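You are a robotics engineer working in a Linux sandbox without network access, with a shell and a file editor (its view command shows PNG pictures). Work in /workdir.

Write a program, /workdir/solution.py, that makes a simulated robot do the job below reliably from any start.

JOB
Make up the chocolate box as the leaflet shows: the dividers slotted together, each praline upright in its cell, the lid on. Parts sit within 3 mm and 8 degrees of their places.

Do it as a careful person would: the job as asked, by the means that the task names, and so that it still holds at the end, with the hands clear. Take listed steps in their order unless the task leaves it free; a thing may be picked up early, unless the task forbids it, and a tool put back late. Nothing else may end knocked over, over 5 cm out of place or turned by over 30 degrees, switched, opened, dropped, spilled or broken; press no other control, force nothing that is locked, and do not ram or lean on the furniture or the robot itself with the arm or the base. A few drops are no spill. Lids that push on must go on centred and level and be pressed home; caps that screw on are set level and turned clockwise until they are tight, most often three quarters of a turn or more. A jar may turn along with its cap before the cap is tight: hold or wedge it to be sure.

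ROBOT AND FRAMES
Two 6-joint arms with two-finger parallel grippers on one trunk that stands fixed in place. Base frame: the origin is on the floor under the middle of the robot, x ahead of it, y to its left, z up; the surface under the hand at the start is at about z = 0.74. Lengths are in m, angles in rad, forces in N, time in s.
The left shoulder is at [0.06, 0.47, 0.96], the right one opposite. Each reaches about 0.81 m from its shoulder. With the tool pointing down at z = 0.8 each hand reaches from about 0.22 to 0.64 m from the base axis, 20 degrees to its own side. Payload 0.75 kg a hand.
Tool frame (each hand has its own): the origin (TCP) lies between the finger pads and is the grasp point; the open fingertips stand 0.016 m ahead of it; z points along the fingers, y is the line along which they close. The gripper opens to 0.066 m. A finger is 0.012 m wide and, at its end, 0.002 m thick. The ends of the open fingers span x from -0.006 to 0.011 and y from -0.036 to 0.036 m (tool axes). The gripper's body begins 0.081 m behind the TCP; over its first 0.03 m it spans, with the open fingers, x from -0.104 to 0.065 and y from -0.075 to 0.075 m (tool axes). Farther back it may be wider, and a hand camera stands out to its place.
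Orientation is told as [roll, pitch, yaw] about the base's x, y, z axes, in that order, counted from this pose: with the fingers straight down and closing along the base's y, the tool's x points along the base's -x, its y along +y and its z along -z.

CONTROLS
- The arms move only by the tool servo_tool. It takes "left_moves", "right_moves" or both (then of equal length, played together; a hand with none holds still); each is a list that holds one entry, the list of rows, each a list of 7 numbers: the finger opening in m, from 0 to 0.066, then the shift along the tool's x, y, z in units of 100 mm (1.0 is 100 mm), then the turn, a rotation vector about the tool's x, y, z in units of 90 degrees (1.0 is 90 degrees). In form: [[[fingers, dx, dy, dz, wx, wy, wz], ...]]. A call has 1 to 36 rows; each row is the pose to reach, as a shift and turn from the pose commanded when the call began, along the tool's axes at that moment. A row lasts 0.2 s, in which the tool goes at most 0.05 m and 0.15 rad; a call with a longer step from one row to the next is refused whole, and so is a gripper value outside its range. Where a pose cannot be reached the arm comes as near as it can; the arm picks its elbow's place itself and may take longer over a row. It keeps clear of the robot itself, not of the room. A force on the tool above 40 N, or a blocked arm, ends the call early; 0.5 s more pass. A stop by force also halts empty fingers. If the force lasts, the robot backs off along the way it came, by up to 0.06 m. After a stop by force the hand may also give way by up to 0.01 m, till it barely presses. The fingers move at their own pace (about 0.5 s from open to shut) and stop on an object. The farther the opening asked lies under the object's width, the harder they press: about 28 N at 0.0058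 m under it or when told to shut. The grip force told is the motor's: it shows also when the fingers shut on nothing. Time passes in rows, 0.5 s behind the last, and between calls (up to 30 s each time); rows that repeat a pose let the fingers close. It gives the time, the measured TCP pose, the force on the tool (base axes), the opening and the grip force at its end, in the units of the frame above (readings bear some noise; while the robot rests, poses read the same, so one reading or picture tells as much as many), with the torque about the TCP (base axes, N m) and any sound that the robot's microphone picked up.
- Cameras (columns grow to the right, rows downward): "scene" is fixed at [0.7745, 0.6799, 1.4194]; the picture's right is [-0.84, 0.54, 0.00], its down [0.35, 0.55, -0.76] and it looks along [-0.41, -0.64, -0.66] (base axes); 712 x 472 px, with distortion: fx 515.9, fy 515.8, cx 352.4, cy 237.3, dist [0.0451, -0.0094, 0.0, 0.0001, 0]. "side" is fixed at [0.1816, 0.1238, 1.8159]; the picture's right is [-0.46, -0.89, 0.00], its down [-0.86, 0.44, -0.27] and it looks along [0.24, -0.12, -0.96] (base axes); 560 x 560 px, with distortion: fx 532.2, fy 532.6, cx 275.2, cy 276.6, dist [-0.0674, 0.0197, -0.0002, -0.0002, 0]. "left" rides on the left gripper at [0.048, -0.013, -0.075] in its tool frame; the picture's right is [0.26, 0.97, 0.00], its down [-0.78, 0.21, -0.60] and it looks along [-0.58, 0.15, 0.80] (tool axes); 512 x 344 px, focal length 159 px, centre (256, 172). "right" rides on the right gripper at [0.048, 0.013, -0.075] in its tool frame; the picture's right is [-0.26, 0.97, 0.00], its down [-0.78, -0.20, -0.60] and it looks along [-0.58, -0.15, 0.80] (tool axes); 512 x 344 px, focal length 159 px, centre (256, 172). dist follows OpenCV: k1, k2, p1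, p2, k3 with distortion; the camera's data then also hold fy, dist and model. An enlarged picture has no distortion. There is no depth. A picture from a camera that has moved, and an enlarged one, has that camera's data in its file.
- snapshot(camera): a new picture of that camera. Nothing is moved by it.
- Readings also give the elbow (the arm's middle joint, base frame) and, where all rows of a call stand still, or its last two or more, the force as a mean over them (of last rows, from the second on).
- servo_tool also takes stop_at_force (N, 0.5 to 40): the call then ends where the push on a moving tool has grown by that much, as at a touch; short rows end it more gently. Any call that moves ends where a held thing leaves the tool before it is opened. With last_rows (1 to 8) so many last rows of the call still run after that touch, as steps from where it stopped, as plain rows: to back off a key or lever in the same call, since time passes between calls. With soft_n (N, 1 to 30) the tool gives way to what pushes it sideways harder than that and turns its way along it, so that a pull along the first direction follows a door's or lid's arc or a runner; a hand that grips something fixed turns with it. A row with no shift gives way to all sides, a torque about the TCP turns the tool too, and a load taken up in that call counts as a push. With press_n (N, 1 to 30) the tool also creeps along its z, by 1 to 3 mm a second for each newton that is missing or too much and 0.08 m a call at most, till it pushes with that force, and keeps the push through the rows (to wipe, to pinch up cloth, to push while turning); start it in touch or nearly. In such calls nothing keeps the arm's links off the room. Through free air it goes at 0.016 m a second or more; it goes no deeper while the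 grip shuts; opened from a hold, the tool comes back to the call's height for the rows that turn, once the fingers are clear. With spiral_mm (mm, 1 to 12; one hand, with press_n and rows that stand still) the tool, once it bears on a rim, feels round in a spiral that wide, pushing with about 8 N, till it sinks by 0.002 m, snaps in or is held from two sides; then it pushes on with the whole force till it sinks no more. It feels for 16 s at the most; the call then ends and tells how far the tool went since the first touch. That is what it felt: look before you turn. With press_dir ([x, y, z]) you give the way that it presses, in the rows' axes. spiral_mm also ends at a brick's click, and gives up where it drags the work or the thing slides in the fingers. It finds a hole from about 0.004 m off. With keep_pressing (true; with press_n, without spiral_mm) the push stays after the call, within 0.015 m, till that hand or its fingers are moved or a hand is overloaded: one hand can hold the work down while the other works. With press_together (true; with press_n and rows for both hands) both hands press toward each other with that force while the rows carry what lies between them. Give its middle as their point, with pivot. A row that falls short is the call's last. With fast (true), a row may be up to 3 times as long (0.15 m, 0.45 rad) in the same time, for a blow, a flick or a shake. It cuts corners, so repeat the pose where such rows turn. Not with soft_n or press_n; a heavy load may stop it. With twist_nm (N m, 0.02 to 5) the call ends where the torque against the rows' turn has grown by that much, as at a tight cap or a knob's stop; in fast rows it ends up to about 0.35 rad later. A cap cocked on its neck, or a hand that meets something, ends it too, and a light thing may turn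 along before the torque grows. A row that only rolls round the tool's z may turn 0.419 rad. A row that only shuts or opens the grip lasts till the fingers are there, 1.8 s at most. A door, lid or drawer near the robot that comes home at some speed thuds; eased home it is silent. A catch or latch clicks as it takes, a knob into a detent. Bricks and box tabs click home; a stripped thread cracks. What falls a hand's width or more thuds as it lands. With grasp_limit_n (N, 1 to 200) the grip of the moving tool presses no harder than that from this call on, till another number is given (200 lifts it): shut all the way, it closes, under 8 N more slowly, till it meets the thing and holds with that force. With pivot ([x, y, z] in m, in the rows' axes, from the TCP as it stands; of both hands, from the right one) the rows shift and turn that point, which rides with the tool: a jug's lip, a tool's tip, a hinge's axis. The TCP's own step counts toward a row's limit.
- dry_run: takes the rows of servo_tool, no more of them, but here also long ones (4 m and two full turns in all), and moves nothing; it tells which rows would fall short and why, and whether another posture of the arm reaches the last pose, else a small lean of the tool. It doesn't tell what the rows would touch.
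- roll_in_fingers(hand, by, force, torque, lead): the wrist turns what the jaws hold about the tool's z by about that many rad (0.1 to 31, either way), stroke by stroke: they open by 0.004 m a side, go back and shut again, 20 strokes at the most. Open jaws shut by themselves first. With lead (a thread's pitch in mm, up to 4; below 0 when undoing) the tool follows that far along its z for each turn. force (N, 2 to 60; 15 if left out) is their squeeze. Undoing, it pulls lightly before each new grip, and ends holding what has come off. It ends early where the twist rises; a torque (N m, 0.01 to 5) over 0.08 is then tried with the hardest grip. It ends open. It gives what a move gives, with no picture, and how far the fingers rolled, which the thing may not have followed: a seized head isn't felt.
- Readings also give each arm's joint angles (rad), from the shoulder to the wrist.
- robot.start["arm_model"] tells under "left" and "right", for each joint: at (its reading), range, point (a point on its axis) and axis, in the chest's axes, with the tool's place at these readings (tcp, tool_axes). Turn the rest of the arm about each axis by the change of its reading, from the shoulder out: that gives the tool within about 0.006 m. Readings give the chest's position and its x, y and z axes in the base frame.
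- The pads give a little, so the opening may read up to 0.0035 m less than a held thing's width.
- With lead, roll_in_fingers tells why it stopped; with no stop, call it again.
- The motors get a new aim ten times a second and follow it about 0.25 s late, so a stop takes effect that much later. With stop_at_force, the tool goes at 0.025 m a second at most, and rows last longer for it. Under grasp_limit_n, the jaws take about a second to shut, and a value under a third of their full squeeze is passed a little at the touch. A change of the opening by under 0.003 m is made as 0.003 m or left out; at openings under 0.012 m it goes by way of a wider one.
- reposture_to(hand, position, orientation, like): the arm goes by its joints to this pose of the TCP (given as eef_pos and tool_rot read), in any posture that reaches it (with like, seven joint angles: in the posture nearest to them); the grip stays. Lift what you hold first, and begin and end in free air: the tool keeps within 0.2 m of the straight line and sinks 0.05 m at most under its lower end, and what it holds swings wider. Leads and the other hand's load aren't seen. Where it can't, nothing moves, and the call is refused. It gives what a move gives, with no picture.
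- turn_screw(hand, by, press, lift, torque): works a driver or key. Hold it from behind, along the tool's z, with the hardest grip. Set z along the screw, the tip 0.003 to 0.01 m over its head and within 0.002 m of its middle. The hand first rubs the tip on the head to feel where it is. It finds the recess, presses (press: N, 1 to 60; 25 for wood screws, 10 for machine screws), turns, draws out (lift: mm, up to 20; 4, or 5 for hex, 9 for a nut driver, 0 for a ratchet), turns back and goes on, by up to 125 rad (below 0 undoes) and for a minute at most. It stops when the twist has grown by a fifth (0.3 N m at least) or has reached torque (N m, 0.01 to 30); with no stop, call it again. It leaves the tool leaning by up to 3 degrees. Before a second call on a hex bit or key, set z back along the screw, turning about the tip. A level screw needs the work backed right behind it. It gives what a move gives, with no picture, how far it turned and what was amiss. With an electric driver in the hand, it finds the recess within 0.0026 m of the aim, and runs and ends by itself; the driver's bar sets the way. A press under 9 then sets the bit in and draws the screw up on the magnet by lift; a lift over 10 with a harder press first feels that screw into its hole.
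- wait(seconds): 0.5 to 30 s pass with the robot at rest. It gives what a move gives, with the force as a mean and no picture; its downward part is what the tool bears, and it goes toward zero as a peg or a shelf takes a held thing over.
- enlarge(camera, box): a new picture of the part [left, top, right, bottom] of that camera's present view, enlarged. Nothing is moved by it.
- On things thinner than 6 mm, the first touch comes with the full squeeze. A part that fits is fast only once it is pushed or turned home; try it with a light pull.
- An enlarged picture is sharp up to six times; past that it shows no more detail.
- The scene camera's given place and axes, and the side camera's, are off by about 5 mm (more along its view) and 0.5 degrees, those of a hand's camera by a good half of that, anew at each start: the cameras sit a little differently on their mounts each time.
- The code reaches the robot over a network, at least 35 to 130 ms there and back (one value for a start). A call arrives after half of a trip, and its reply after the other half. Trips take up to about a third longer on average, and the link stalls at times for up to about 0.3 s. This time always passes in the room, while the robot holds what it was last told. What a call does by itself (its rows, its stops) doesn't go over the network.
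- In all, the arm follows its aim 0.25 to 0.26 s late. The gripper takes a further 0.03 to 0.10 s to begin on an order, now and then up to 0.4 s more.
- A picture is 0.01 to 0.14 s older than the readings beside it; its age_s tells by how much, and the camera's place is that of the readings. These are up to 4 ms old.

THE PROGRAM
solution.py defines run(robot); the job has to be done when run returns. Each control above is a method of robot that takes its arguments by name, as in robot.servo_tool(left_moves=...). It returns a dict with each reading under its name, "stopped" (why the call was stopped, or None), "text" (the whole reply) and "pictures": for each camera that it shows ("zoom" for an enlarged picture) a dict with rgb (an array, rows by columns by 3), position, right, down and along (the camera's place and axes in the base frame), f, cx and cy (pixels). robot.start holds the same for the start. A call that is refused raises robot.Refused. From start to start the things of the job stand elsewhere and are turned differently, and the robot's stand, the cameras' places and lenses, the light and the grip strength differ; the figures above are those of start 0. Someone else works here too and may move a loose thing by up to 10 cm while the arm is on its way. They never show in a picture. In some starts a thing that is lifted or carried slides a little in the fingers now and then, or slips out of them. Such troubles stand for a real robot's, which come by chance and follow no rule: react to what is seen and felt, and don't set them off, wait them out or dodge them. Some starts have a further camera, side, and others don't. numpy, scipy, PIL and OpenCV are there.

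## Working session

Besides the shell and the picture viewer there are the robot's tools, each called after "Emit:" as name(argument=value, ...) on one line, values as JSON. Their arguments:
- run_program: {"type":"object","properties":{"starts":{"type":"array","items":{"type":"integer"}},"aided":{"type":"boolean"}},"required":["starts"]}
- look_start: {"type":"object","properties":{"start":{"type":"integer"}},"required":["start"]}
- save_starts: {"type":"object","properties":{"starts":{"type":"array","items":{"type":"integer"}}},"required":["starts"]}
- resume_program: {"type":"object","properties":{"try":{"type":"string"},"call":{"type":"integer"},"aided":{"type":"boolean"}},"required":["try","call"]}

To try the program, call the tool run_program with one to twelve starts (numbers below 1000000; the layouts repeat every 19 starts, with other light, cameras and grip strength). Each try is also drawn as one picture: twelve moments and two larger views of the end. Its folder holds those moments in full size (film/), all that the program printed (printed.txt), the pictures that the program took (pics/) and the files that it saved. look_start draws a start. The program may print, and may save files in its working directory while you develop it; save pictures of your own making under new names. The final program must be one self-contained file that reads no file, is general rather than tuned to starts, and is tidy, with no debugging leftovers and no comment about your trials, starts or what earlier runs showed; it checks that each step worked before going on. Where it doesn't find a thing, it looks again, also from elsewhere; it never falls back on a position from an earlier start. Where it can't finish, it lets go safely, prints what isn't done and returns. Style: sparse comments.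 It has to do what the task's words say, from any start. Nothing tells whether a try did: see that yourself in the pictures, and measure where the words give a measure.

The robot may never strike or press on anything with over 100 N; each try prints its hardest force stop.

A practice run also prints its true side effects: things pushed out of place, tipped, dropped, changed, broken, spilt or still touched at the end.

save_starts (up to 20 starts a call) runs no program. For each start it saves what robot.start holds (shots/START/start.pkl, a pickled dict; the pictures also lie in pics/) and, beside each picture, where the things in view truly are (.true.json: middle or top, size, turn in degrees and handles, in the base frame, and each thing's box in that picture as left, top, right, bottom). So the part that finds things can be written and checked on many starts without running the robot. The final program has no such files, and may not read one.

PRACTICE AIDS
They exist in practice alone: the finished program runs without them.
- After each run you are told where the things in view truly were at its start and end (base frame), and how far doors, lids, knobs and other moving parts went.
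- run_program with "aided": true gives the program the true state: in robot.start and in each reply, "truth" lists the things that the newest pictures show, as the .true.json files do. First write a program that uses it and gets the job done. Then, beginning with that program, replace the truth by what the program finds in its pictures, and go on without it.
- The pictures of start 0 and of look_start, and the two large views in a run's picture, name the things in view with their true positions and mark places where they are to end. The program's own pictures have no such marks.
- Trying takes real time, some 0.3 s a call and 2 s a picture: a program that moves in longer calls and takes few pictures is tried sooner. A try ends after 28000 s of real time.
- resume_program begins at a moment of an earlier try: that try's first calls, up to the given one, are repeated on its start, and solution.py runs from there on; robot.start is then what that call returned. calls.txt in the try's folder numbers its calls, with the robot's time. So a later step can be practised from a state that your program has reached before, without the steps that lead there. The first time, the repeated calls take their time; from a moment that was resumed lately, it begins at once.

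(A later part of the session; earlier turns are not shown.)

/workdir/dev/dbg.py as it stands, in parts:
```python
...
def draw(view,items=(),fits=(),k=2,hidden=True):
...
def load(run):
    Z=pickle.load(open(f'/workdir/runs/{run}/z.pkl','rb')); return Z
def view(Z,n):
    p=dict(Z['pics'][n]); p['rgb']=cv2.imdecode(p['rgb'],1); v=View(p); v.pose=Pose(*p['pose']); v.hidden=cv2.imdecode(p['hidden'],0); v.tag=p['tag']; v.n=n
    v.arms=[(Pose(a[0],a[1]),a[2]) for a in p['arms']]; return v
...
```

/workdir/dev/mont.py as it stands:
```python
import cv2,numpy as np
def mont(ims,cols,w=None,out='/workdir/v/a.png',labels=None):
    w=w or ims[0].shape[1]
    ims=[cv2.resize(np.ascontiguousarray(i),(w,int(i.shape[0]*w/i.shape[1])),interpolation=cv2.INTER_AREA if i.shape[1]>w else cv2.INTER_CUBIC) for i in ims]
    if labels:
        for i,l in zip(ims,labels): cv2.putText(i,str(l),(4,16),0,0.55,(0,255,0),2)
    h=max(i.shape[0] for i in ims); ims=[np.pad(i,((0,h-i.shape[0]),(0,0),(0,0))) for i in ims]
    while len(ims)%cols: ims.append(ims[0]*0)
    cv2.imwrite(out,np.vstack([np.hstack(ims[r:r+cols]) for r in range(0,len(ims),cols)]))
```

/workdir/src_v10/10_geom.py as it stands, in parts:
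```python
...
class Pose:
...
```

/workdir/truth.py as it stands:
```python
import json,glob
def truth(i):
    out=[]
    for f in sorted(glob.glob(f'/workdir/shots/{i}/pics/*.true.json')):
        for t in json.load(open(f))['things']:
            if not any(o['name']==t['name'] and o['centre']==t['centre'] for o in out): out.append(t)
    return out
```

Emit:
run_program(starts=[172,191,210])

```text
start 172: the program ran to its end; ended at 785 s after 645 calls; force stops 0; side effects: none; picture: runs/042_start172/film.png
truly, at the start (base frame, m): chocolate box middle [0.522, 0.037, 0.755], turned 97.0 degrees; long divider middle [0.62, 0.272, 0.756], turned -90.0 degrees; short divider middle [0.55, 0.352, 0.756], turned -90.0 degrees; short divider middle [0.551, 0.232, 0.756], turned -90.0 degrees; short divider middle [0.486, 0.222, 0.756], turned -90.0 degrees; red praline middle [0.489, -0.145, 0.75], turned 105.0 degrees; gold praline middle [0.549, -0.206, 0.756], turned -149.0 degrees; blue praline middle [0.435, -0.294, 0.757], turned 80.0 degrees; white praline middle [0.358, -0.25, 0.756], turned 101.0 degrees; blue praline middle [0.5, -0.248, 0.757], turned 15.0 degrees; white praline middle [0.557, -0.425, 0.756], turned 144.0 degrees; gold praline middle [0.415, -0.351, 0.756], turned 154.0 degrees; red praline middle [0.41, -0.233, 0.756], turned 51.0 degrees; chocolate box lid middle [0.424, 0.406, 0.765], turned -96.0 degrees; chocolate box parts board middle [0.507, -0.302, 0.743], turned -89.0 degrees; chocolate box parts board middle [0.505, 0.292, 0.746], turned -90.0 degrees
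truly, at the end (base frame, m): chocolate box middle [0.363, 0.043, 0.755], turned 89.0 degrees; long divider middle [0.364, 0.043, 0.753], turned -90.0 degrees; short divider middle [0.364, 0.083, 0.754], turned 179.0 degrees; short divider middle [0.363, 0.003, 0.753], turned 179.0 degrees; short divider middle [0.363, 0.043, 0.753], turned 180.0 degrees; red praline middle [0.343, -0.017, 0.753], turned 105.0 degrees; gold praline middle [0.345, 0.024, 0.753], turned -150.0 degrees; blue praline middle [0.384, 0.022, 0.754], turned 93.0 degrees; white praline middle [0.384, -0.018, 0.753], turned 117.0 degrees; blue praline middle [0.346, 0.104, 0.754], turned 105.0 degrees; white praline middle [0.345, 0.063, 0.753], turned -113.0 degrees; gold praline middle [0.384, 0.062, 0.753], turned -162.0 degrees; red praline middle [0.385, 0.101, 0.753], turned 65.0 degrees; chocolate box lid middle [0.363, 0.043, 0.776], turned -91.0 degrees; chocolate box parts board middle [0.507, -0.302, 0.743], turned -89.0 degrees; chocolate box parts board middle [0.506, 0.292, 0.746], turned -90.0 degrees
The chocolate box is made up.

start 191: the program ran to its end; ended at 767 s after 629 calls; force stops 0; side effects: none; picture: runs/042_start191/film.png
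truly, at the start (base frame, m): chocolate box middle [0.522, 0.037, 0.755], turned 97.0 degrees; long divider middle [0.621, 0.271, 0.756], turned -90.0 degrees; short divider middle [0.551, 0.351, 0.756], turned -90.0 degrees; short divider middle [0.551, 0.231, 0.756], turned -90.0 degrees; short divider middle [0.486, 0.221, 0.756], turned -90.0 degrees; red praline middle [0.489, -0.145, 0.75], turned 105.0 degrees; gold praline middle [0.549, -0.206, 0.756], turned -149.0 degrees; blue praline middle [0.435, -0.294, 0.757], turned 80.0 degrees; white praline middle [0.358, -0.25, 0.756], turned 101.0 degrees; blue praline middle [0.5, -0.248, 0.757], turned 15.0 degrees; white praline middle [0.557, -0.425, 0.756], turned 144.0 degrees; gold praline middle [0.415, -0.351, 0.756], turned 154.0 degrees; red praline middle [0.41, -0.233, 0.756], turned 51.0 degrees; chocolate box lid middle [0.424, 0.406, 0.765], turned -96.0 degrees; chocolate box parts board middle [0.507, -0.302, 0.743], turned -89.0 degrees; chocolate box parts board middle [0.506, 0.291, 0.746], turned -90.0 degrees
truly, at the end (base frame, m): chocolate box middle [0.362, 0.042, 0.755], turned 90.0 degrees; long divider middle [0.362, 0.043, 0.753], turned -91.0 degrees; short divider middle [0.362, 0.042, 0.754], turned 180.0 degrees; short divider middle [0.362, 0.083, 0.753], turned 179.0 degrees; short divider middle [0.362, 0.002, 0.753], turned 180.0 degrees; red praline middle [0.343, -0.018, 0.753], turned 105.0 degrees; gold praline middle [0.343, 0.022, 0.753], turned -144.0 degrees; blue praline middle [0.382, 0.021, 0.754], turned 95.0 degrees; white praline middle [0.383, -0.019, 0.753], turned 116.0 degrees; blue praline middle [0.343, 0.101, 0.754], turned 104.0 degrees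; white praline middle [0.343, 0.061, 0.753], turned -112.0 degrees; gold praline middle [0.382, 0.063, 0.753], turned -163.0 degrees; red praline middle [0.383, 0.101, 0.753], turned 71.0 degrees; chocolate box lid middle [0.362, 0.042, 0.776], turned -90.0 degrees; chocolate box parts board middle [0.507, -0.302, 0.743], turned -89.0 degrees; chocolate box parts board middle [0.499, 0.292, 0.746], turned -90.0 degrees
The chocolate box is made up.

start 210: the program ran to its end; ended at 843 s after 705 calls; force stops 0; side effects: none; picture: runs/042_start210/film.png
truly, at the start (base frame, m): chocolate box middle [0.522, 0.037, 0.755], turned 97.0 degrees; long divider middle [0.621, 0.271, 0.756], turned -90.0 degrees; short divider middle [0.551, 0.351, 0.756], turned -90.0 degrees; short divider middle [0.551, 0.231, 0.756], turned -90.0 degrees; short divider middle [0.486, 0.221, 0.756], turned -90.0 degrees; red praline middle [0.489, -0.145, 0.75], turned 105.0 degrees; gold praline middle [0.549, -0.206, 0.756], turned -149.0 degrees; blue praline middle [0.435, -0.294, 0.757], turned 80.0 degrees; white praline middle [0.358, -0.25, 0.756], turned 101.0 degrees; blue praline middle [0.5, -0.248, 0.757], turned 15.0 degrees; white praline middle [0.557, -0.425, 0.756], turned 144.0 degrees; gold praline middle [0.415, -0.351, 0.756], turned 154.0 degrees; red praline middle [0.41, -0.233, 0.756], turned 51.0 degrees; chocolate box lid middle [0.424, 0.406, 0.765], turned -96.0 degrees; chocolate box parts board middle [0.507, -0.302, 0.743], turned -89.0 degrees; chocolate box parts board middle [0.506, 0.291, 0.746], turned -90.0 degrees
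truly, at the end (base frame, m): chocolate box middle [0.365, 0.041, 0.755], turned 89.0 degrees; long divider middle [0.365, 0.041, 0.753], turned -91.0 degrees; short divider middle [0.365, 0.041, 0.753], turned 179.0 degrees; short divider middle [0.366, 0.082, 0.753], turned 178.0 degrees; short divider middle [0.364, 0.001, 0.753], turned 179.0 degrees; red praline middle [0.344, -0.018, 0.753], turned 103.0 degrees; gold praline middle [0.345, 0.022, 0.753], turned -147.0 degrees; blue praline middle [0.384, 0.02, 0.754], turned 92.0 degrees; white praline middle [0.384, -0.02, 0.753], turned 68.0 degrees; blue praline middle [0.346, 0.103, 0.754], turned 103.0 degrees; white praline middle [0.345, 0.062, 0.753], turned -102.0 degrees; gold praline middle [0.387, 0.061, 0.753], turned -164.0 degrees; red praline middle [0.386, 0.1, 0.753], turned 66.0 degrees; chocolate box lid middle [0.365, 0.042, 0.776], turned -91.0 degrees; chocolate box parts board middle [0.507, -0.302, 0.743], turned -89.0 degrees; chocolate box parts board middle [0.502, 0.291, 0.746], turned -90.0 degrees
The chocolate box is made up.
```

```bash
cd /workdir && sed -n '/STEP short divider 1/,/STEP short divider 2/p' runs/042_start172/log.txt | cut -c1-230; sed -n '/STEP short divider 1/,/STEP short divider 2/p' runs/042_start210/log.txt | cut -c1-230
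```

```text
STEP short divider 1 309.6
close 95 <[479.1 214.5 745.7] [  0.    0.  -90.2]> 0.63 146
close 96 <[478.8 214.7 745.8] [ -0.2   0.2 -90.2]> 0.73 164
     trim 1 True [-0.4 -0.6 -0.5  0. ] [-0.9 -0.6 -0.5] [-0.4 -0.5 -0.5]
pinched 0.8 <[12.  -0.6 30.4] [   0.1 -179.9   -0.5]>
  watch 97 <[349.4  53.4 741.3] [ -0.1  -0.1 -91.3]> 0.95 294
  watch 98 <[352.2  52.6 738.1] [  0.3  -0.4 -91.3]> 0.98 319
  fit: hand <[11.7  0.2 30.3] [ -0.6 179.9   1.5]> place <[ 0.   1.8 39.5] [-1.2 -0.5 19.5]> 0.58 97 [ 1.8 -3.   4.5]
  fit: hand <[18.1  0.5 30. ] [   0.6 -179.9   -0.2]> place <[-6.  -0.1 39.8] [-0.4 -0.1 19.5]> 0.76 136 [ 1.8 -3.   4.5]
  slot [ 0.54  0.72 13.78] 0.83 453
     trim 0 True [-0.3 -0.2  0.4 -0.1] [-0.3 -0.2  0.4] [-0.3 -0.2  0.4]
  watch 99 <[349.2  53.3 741.4] [ -0.1  -0.  -91.3]> 0.97 282
  watch 100 <[352.   52.5 738.4] [  0.2  -0.2 -91.2]> 0.98 276
  fit: hand <[18.1  0.4 27.5] [   0.5 -179.7    0.6]> place <[-1.3  0.2 31.8] [ 0.4  0.4 20.2]> 0.72 96 [ 2.7 -3.2  3.6]
  fit: hand <[18.   0.4 26.1] [   0.4 -179.3    1.1]> place <[-1.2  0.2 33.2] [ 0.7  0.9 20.2]> 0.72 92 [ 2.7 -3.2  3.6]
  slot [ 0.69  0.71 13.81] 0.88 445
     trim 4 True [-0.2  0.5 -0.4  0.5] [-0.6  0.5 -0.4] [-0.2  1.3  0. ]
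     trim 7 True [-0.4 -0.7 -0.   0.1] [-1.7 -1.  -2.1] [1.6 0.1 1.5]
     trim 5 True [-0.7  0.3 -0.4 -0.1] [-0.8  0.3 -0.4] [0.3 2.2 1.7]
  watch 101 <[350.7  53.9 741.4] [ -0.1  -0.  -91.2]> 0.96 284
  watch 102 <[353.6  52.7 738.4] [  0.3  -0.3 -91.2]> 0.97 269
  fit: hand <[18.1  0.1 26.1] [   0.5 -179.3    1.2]> place <[ 0.4  0.  13.3] [-0.1 -0.1 -0. ]> 0.61 101 [-1.8  1.1  2.8]
  fit: hand <[18.1  0.2 26.2] [   0.6 -179.3    1.3]> place <[ 0.4  0.  13.3] [-0.  -0.1 -0. ]> 0.61 102 [-1.8  1.1  2.8]
  slot [ 0.21  0.59 13.2 ] 0.83 425
     trim 5 True [ 0.1 -0.  -0.9  0.2] [-2.2 -0.  -0.9] [ 0.1  0.7 -0.5]
  mouth <[0.2 0.1 6.1] [-0.3 -0.1 -0.3]> [-2.2  2.2  4.1]
     trim 0 True [ 0.5  0.7 -1.1  0.3] [ 0.5  0.7 -1.1] [ 0.5  0.7 -1.1]
  seat 0 <[-0.5  1.2  3.9] [ 0.1  0.  -0.3]> [ 0.8 -1.4  7.4] 0.8
  watch 103 <[352.3  52.7 740.8] [ -0.3   0.  -91.2]> 0.98 353
  watch 104 <[354.7  51.  737.9] [  0.1  -0.5 -91.3]> 0.97 438
  fit: hand <[  9.9 -55.9  77.6] [-179.3    0.7    0.6]> place <[0.1 0.2 0.4] [ 0.6 -0.1  0.4]> 0.88 255 [ 1.8 -2.6  3.9]
 CHECK 77 <[0.1 0.2 0.4] [ 0.6 -0.1  0.4]> 0.3
STEP short divider 2 365.2
STEP short divider 1 289.9
close 91 <[540.7 352.3 746.1] [ -0.    0.  -90.3]> 0.81 187
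close 92 <[540.4 352.5 745.5] [ -1.4   1.4 -90.3]> 0.84 195
     trim 1 True [ 0.5 -0.1  0.1  0.2] [-0.7 -0.1 -1.3] [ 0.5 -0.1  0.1]
pinched 1.0 <[11.6  0.5 29. ] [  0.1 179.8   2. ]>
  watch 93 <[350.9  48.9 741.2] [ -0.3  -0.1 -90.7]> 0.99 290
  watch 94 <[353.2  48.  738.5] [  0.2  -0.3 -90.7]> 0.88 281
  fit: hand <[11.6  0.1 30.3] [   0.2 -177.7   -0.2]> place <[-0.5  1.  38. ] [-0.4  2.4 19.6]> 0.52 82 [ 0.9 -2.9  4.5]
  fit: hand <[11.6  0.1 30.3] [   0.2 -177.7   -0.1]> place <[-0.5  1.  38.1] [-0.3  2.4 19.6]> 0.53 84 [ 0.9 -2.9  4.5]
  fit: hand <[11.7  0.1 30.3] [   0.1 -177.5   -0.1]> place <[-0.5  0.9 38. ] [-0.4  2.6 19.7]> 0.55 87 [ 0.9 -2.9  4.5]
  fit: hand <[11.7  0.2 30.4] [   0.1 -177.6   -0.1]> place <[-0.5  1.  38. ] [-0.4  2.5 19.6]> 0.52 82 [ 0.9 -2.9  4.5]
  slot [-0.44  0.19 13.69] 0.85 456
     trim 0 True [-0.5  0.1 -0.5  0.1] [-0.5  0.1 -0.5] [-0.5  0.1 -0.5]
  watch 95 <[350.9  49.1 740.9] [ -0.3  -0.1 -90.7]> 0.96 271
  watch 96 <[353.1  48.  738.6] [  0.2  -0.3 -90.7]> 0.83 261
  fit: hand <[11.6  0.3 30.7] [   0.3 -177.9   -0.1]> place <[-0.4  0.7 30.1] [-0.   0.2 19.7]> 0.59 93 [-7.3 11.   2. ]
  fit: hand <[11.5  0.3 30.7] [   0.4 -178.1   -0.1]> place <[-0.3  0.7 30.1] [ 0.  -0.  19.7]> 0.59 91 [-7.3 11.   2. ]
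  fit: hand <[10.9  0.2 30. ] [   0.7 -179.7   -0. ]> place <[ 0.2  0.8 30.8] [ 0.4 -1.5 19.5]> 0.66 98 [-7.3 11.   2. ]
  fit: hand <[10.9  0.2 29.9] [   0.9 -179.8    0.2]> place <[ 0.3  0.8 30.9] [ 0.5 -1.7 19.4]> 0.65 96 [-7.3 11.   2. ]
  slot [-0.44  0.19 13.71] 0.83 434
     trim 4 True [-0.   0.7 -0.1  0.1] [-1.1 -1.5 -0.4] [ 0.7  0.7 -0.1]
     trim 5 True [-0.7 -0.3 -0.7  0.3] [-0.8 -0.4 -2.2] [1.1 0.7 1.4]
     trim 2 True [-0.6  0.3 -1.   0. ] [-0.8 -0.2 -1.5] [-0.6  0.3 -1. ]
  watch 97 <[351.2  49.2 741. ] [ -0.5  -0.4 -90.8]> 0.9 257
  watch 98 <[353.6  47.9 738.7] [  0.2  -0.2 -90.8]> 0.86 243
  fit: hand <[10.6  0.3 29.6] [   0.8 -179.7   -0.2]> place <[ 0.2  0.1 13.1] [-0.5  0.2 -0. ]> 0.69 109 [-0.2 -0.1  3. ]
  fit: hand <[10.6  0.1 29.2] [   1.  -179.7   -0.6]> place <[ 0.2 -0.1 13.5] [-0.8  0.2 -0.1]> 0.76 122 [-0.2 -0.1  3. ]
  slot [-0.13  0.16 13.74] 0.79 405
     trim 2 True [-0.2 -0.1 -1.   0.3] [-1.  -0.1 -1. ] [0.8 0.1 1.1]
  mouth <[ 0.4 -0.7  6.8] [-0.1  0.1 -0.1]> [-1.1  1.5  2.7]
     trim 1 True [-0.7 -0.3 -1.5  0.1] [-0.7 -0.3 -1.8] [ 0.8  0.1 -1.5]
  seat 0 <[-0.4  0.   1.4] [-0.   0.1 -0.1]> [-7.1 10.4  2.2] 1.0
  watch 99 <[351.3  49.3 740.7] [ -0.4   0.2 -91. ]> 0.79 268
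  watch 100 <[353.9  47.8 738.4] [  0.1  -0.4 -90.9]> 0.86 370
  fit: hand <[ 11.  -55.4  77.2] [-180.    -0.5    0.8]> place <[-0.6 -0.2 -0. ] [-0.2 -0.1  0.2]> 0.84 238 [ 1.3 -2.6  4.4]
 CHECK 77 <[-0.6 -0.2 -0. ] [-0.2 -0.1  0.2]> 0.3
STEP short divider 2 340.2
```

```bash
cd /workdir/dev && cat see.py; python3 see.py 042_start172 97-102 2 900
```

```text
from dbg import *
a=sys.argv; ns=[n for s in a[2].split(',') for n in (range(int(s.split('-')[0]),int(s.split('-')[1])+1) if '-' in s else [int(s)])]
show(a[1],ns,int(a[3]) if len(a)>3 else 4,int(a[4]) if len(a)>4 else 480,2 if len(a)>4 and int(a[4])>600 else 1,raw=len(a)>5)
```

View /workdir/v/a.png

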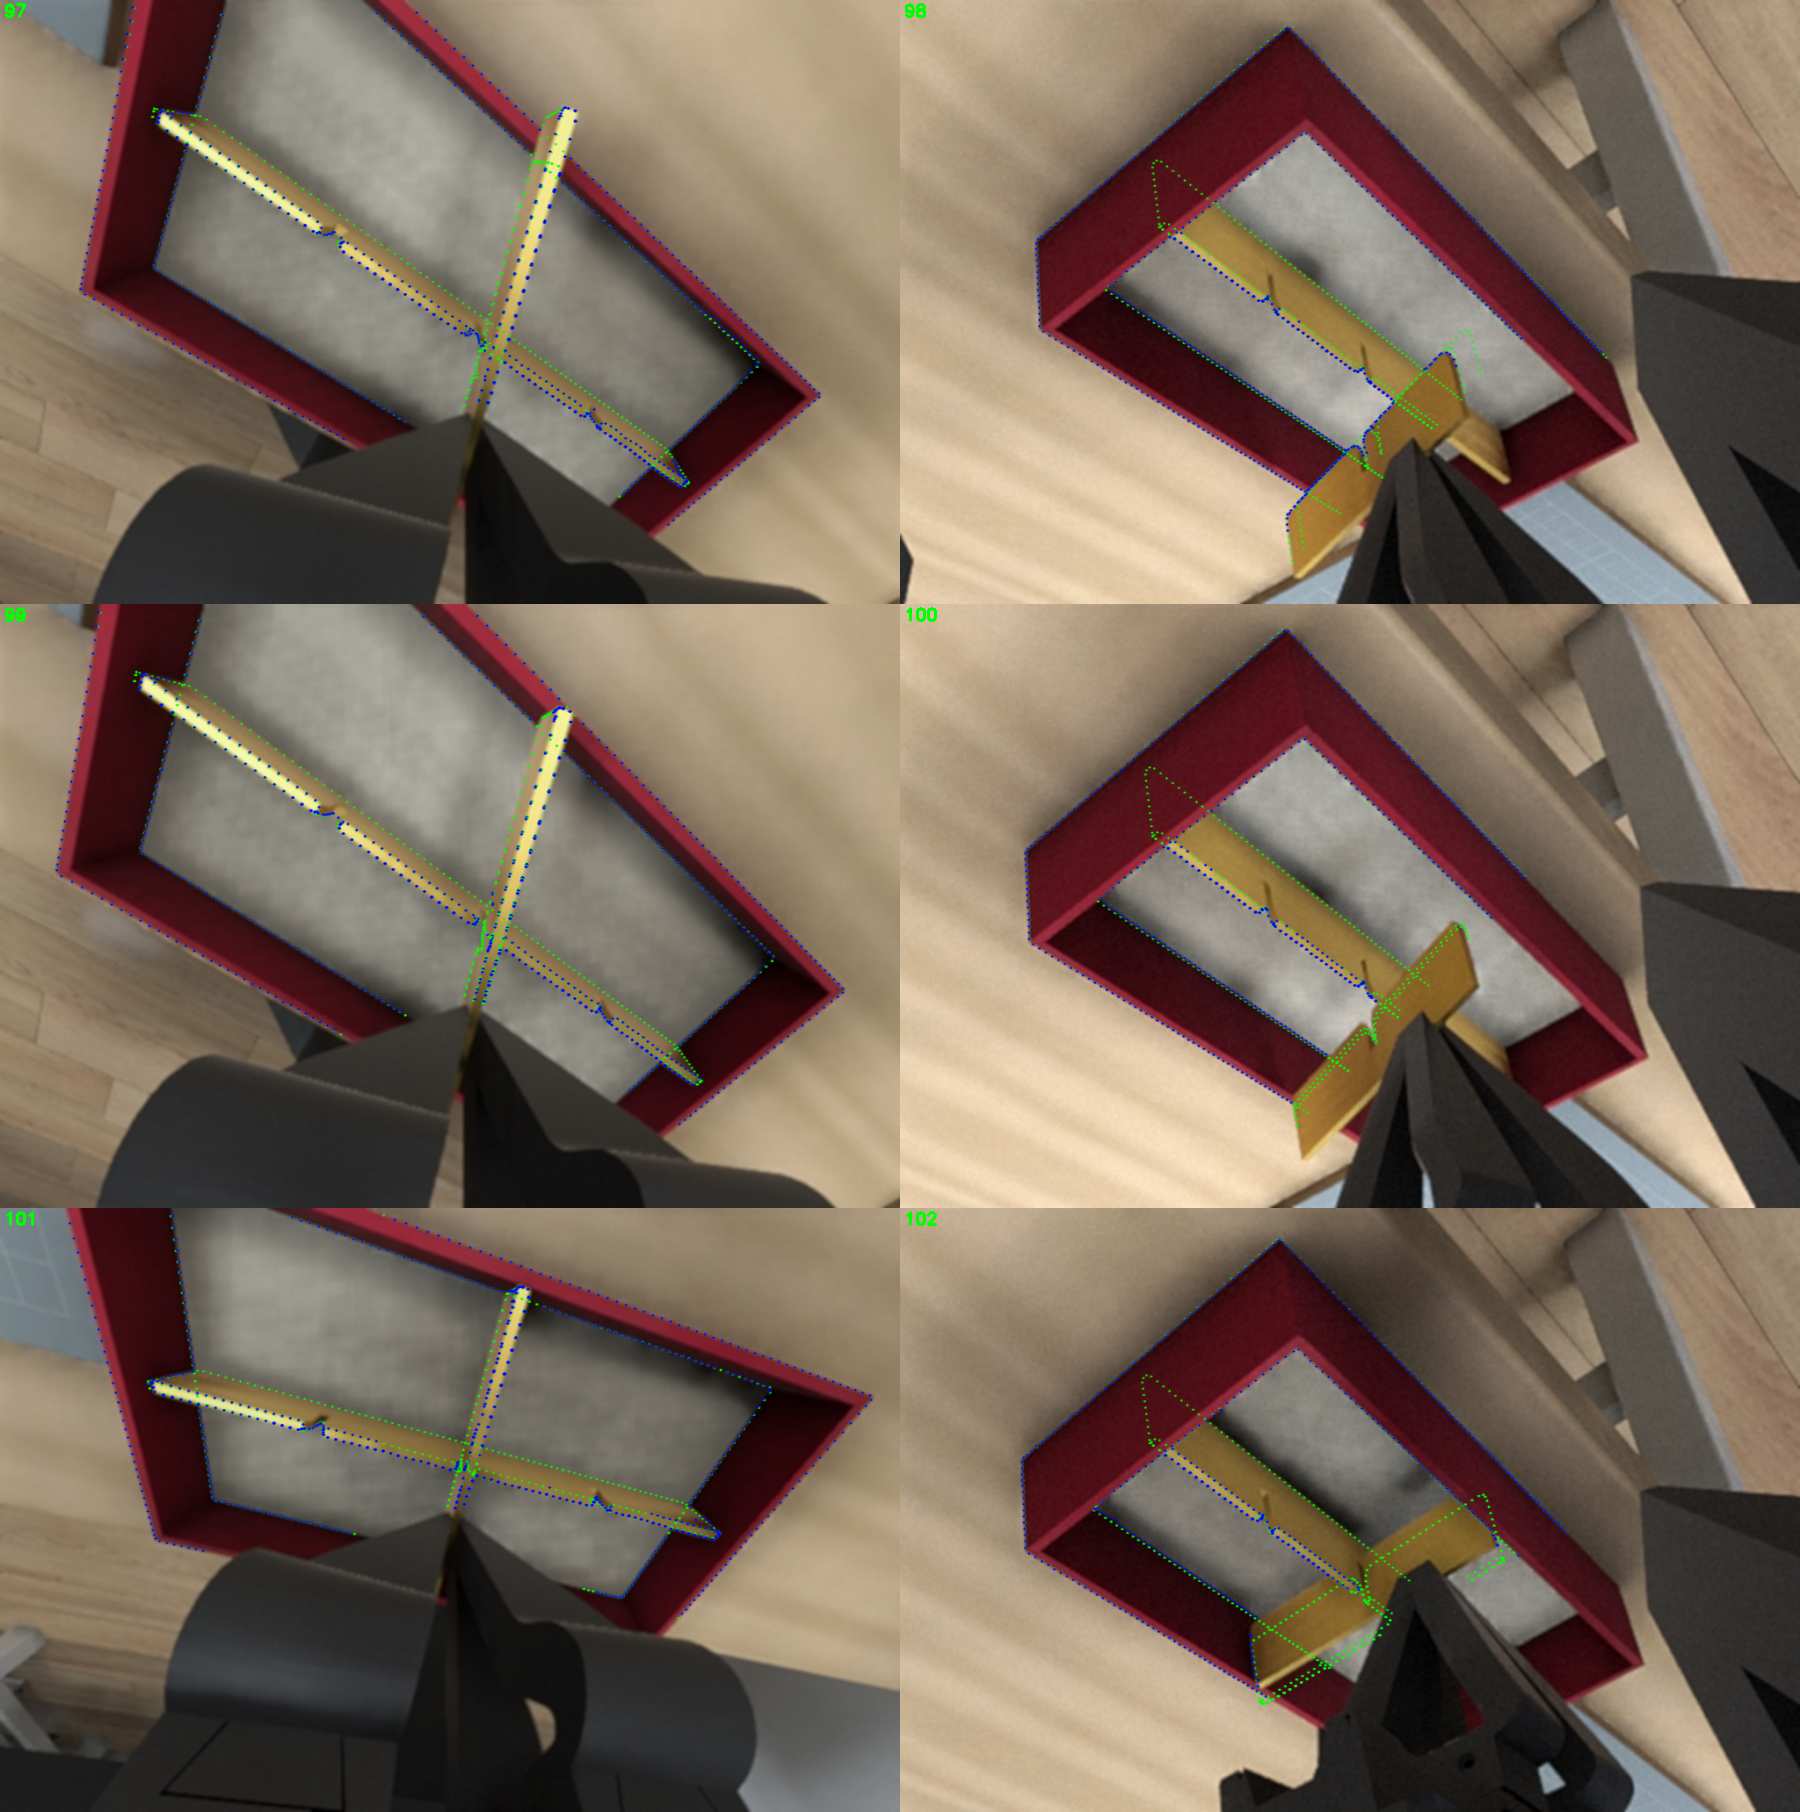

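```bash
cd /workdir/dev && cat > t_s.py <<'EOF'
from dbg import *
Z=load('042_start172')
def V(n):
    v=view(Z,n); d=Z['pics'][n]['drawn'][-1]; v.pose=Pose(*d['pose']); return v
ims=[]
for n in (98,100,102):
    v=V(n); ims.append(draw(v,k=2))
    print(n,[(d['items'][0][0],Pose(*d['items'][0][1:])) for d in Z['pics'][n]['drawn']])
mont(ims,2,w=900)
EOF
python3 t_s.py
```

```text
98 [(['BOX'], <[352.2  52.6 738.1] [  0.3  -0.4 -91.3]>), (['SHORT'], <[349.3  51.6 784. ] [  -0.7    1.6 -161.8]>), (['SHORT'], <[355.5  53.4 784.3] [  -0.2    0.5 -161.8]>), (['LONG'], <[350.1  52.8 744.6] [  0.   -0.2 -90.5]>)]
100 [(['BOX'], <[352.   52.5 738.4] [  0.2  -0.2 -91.2]>), (['SHORT'], <[350.5  53.1 776.4] [   0.5   -0.7 -161.2]>), (['SHORT'], <[350.4  53.1 777.8] [   1.2   -1.  -161.1]>), (['LONG'], <[350.   52.6 744.7] [  0.1  -0.3 -90.5]>)]
102 [(['BOX'], <[353.6  52.7 738.4] [  0.3  -0.3 -91.2]>), (['SHORT'], <[350.2  53.9 757.9] [  0.2  -0.  178.8]>), (['SHORT'], <[350.3  53.9 757.9] [  0.2   0.  178.8]>), (['LONG'], <[351.4  53.7 744.1] [  0.7  -0.7 -90.5]>)]
```

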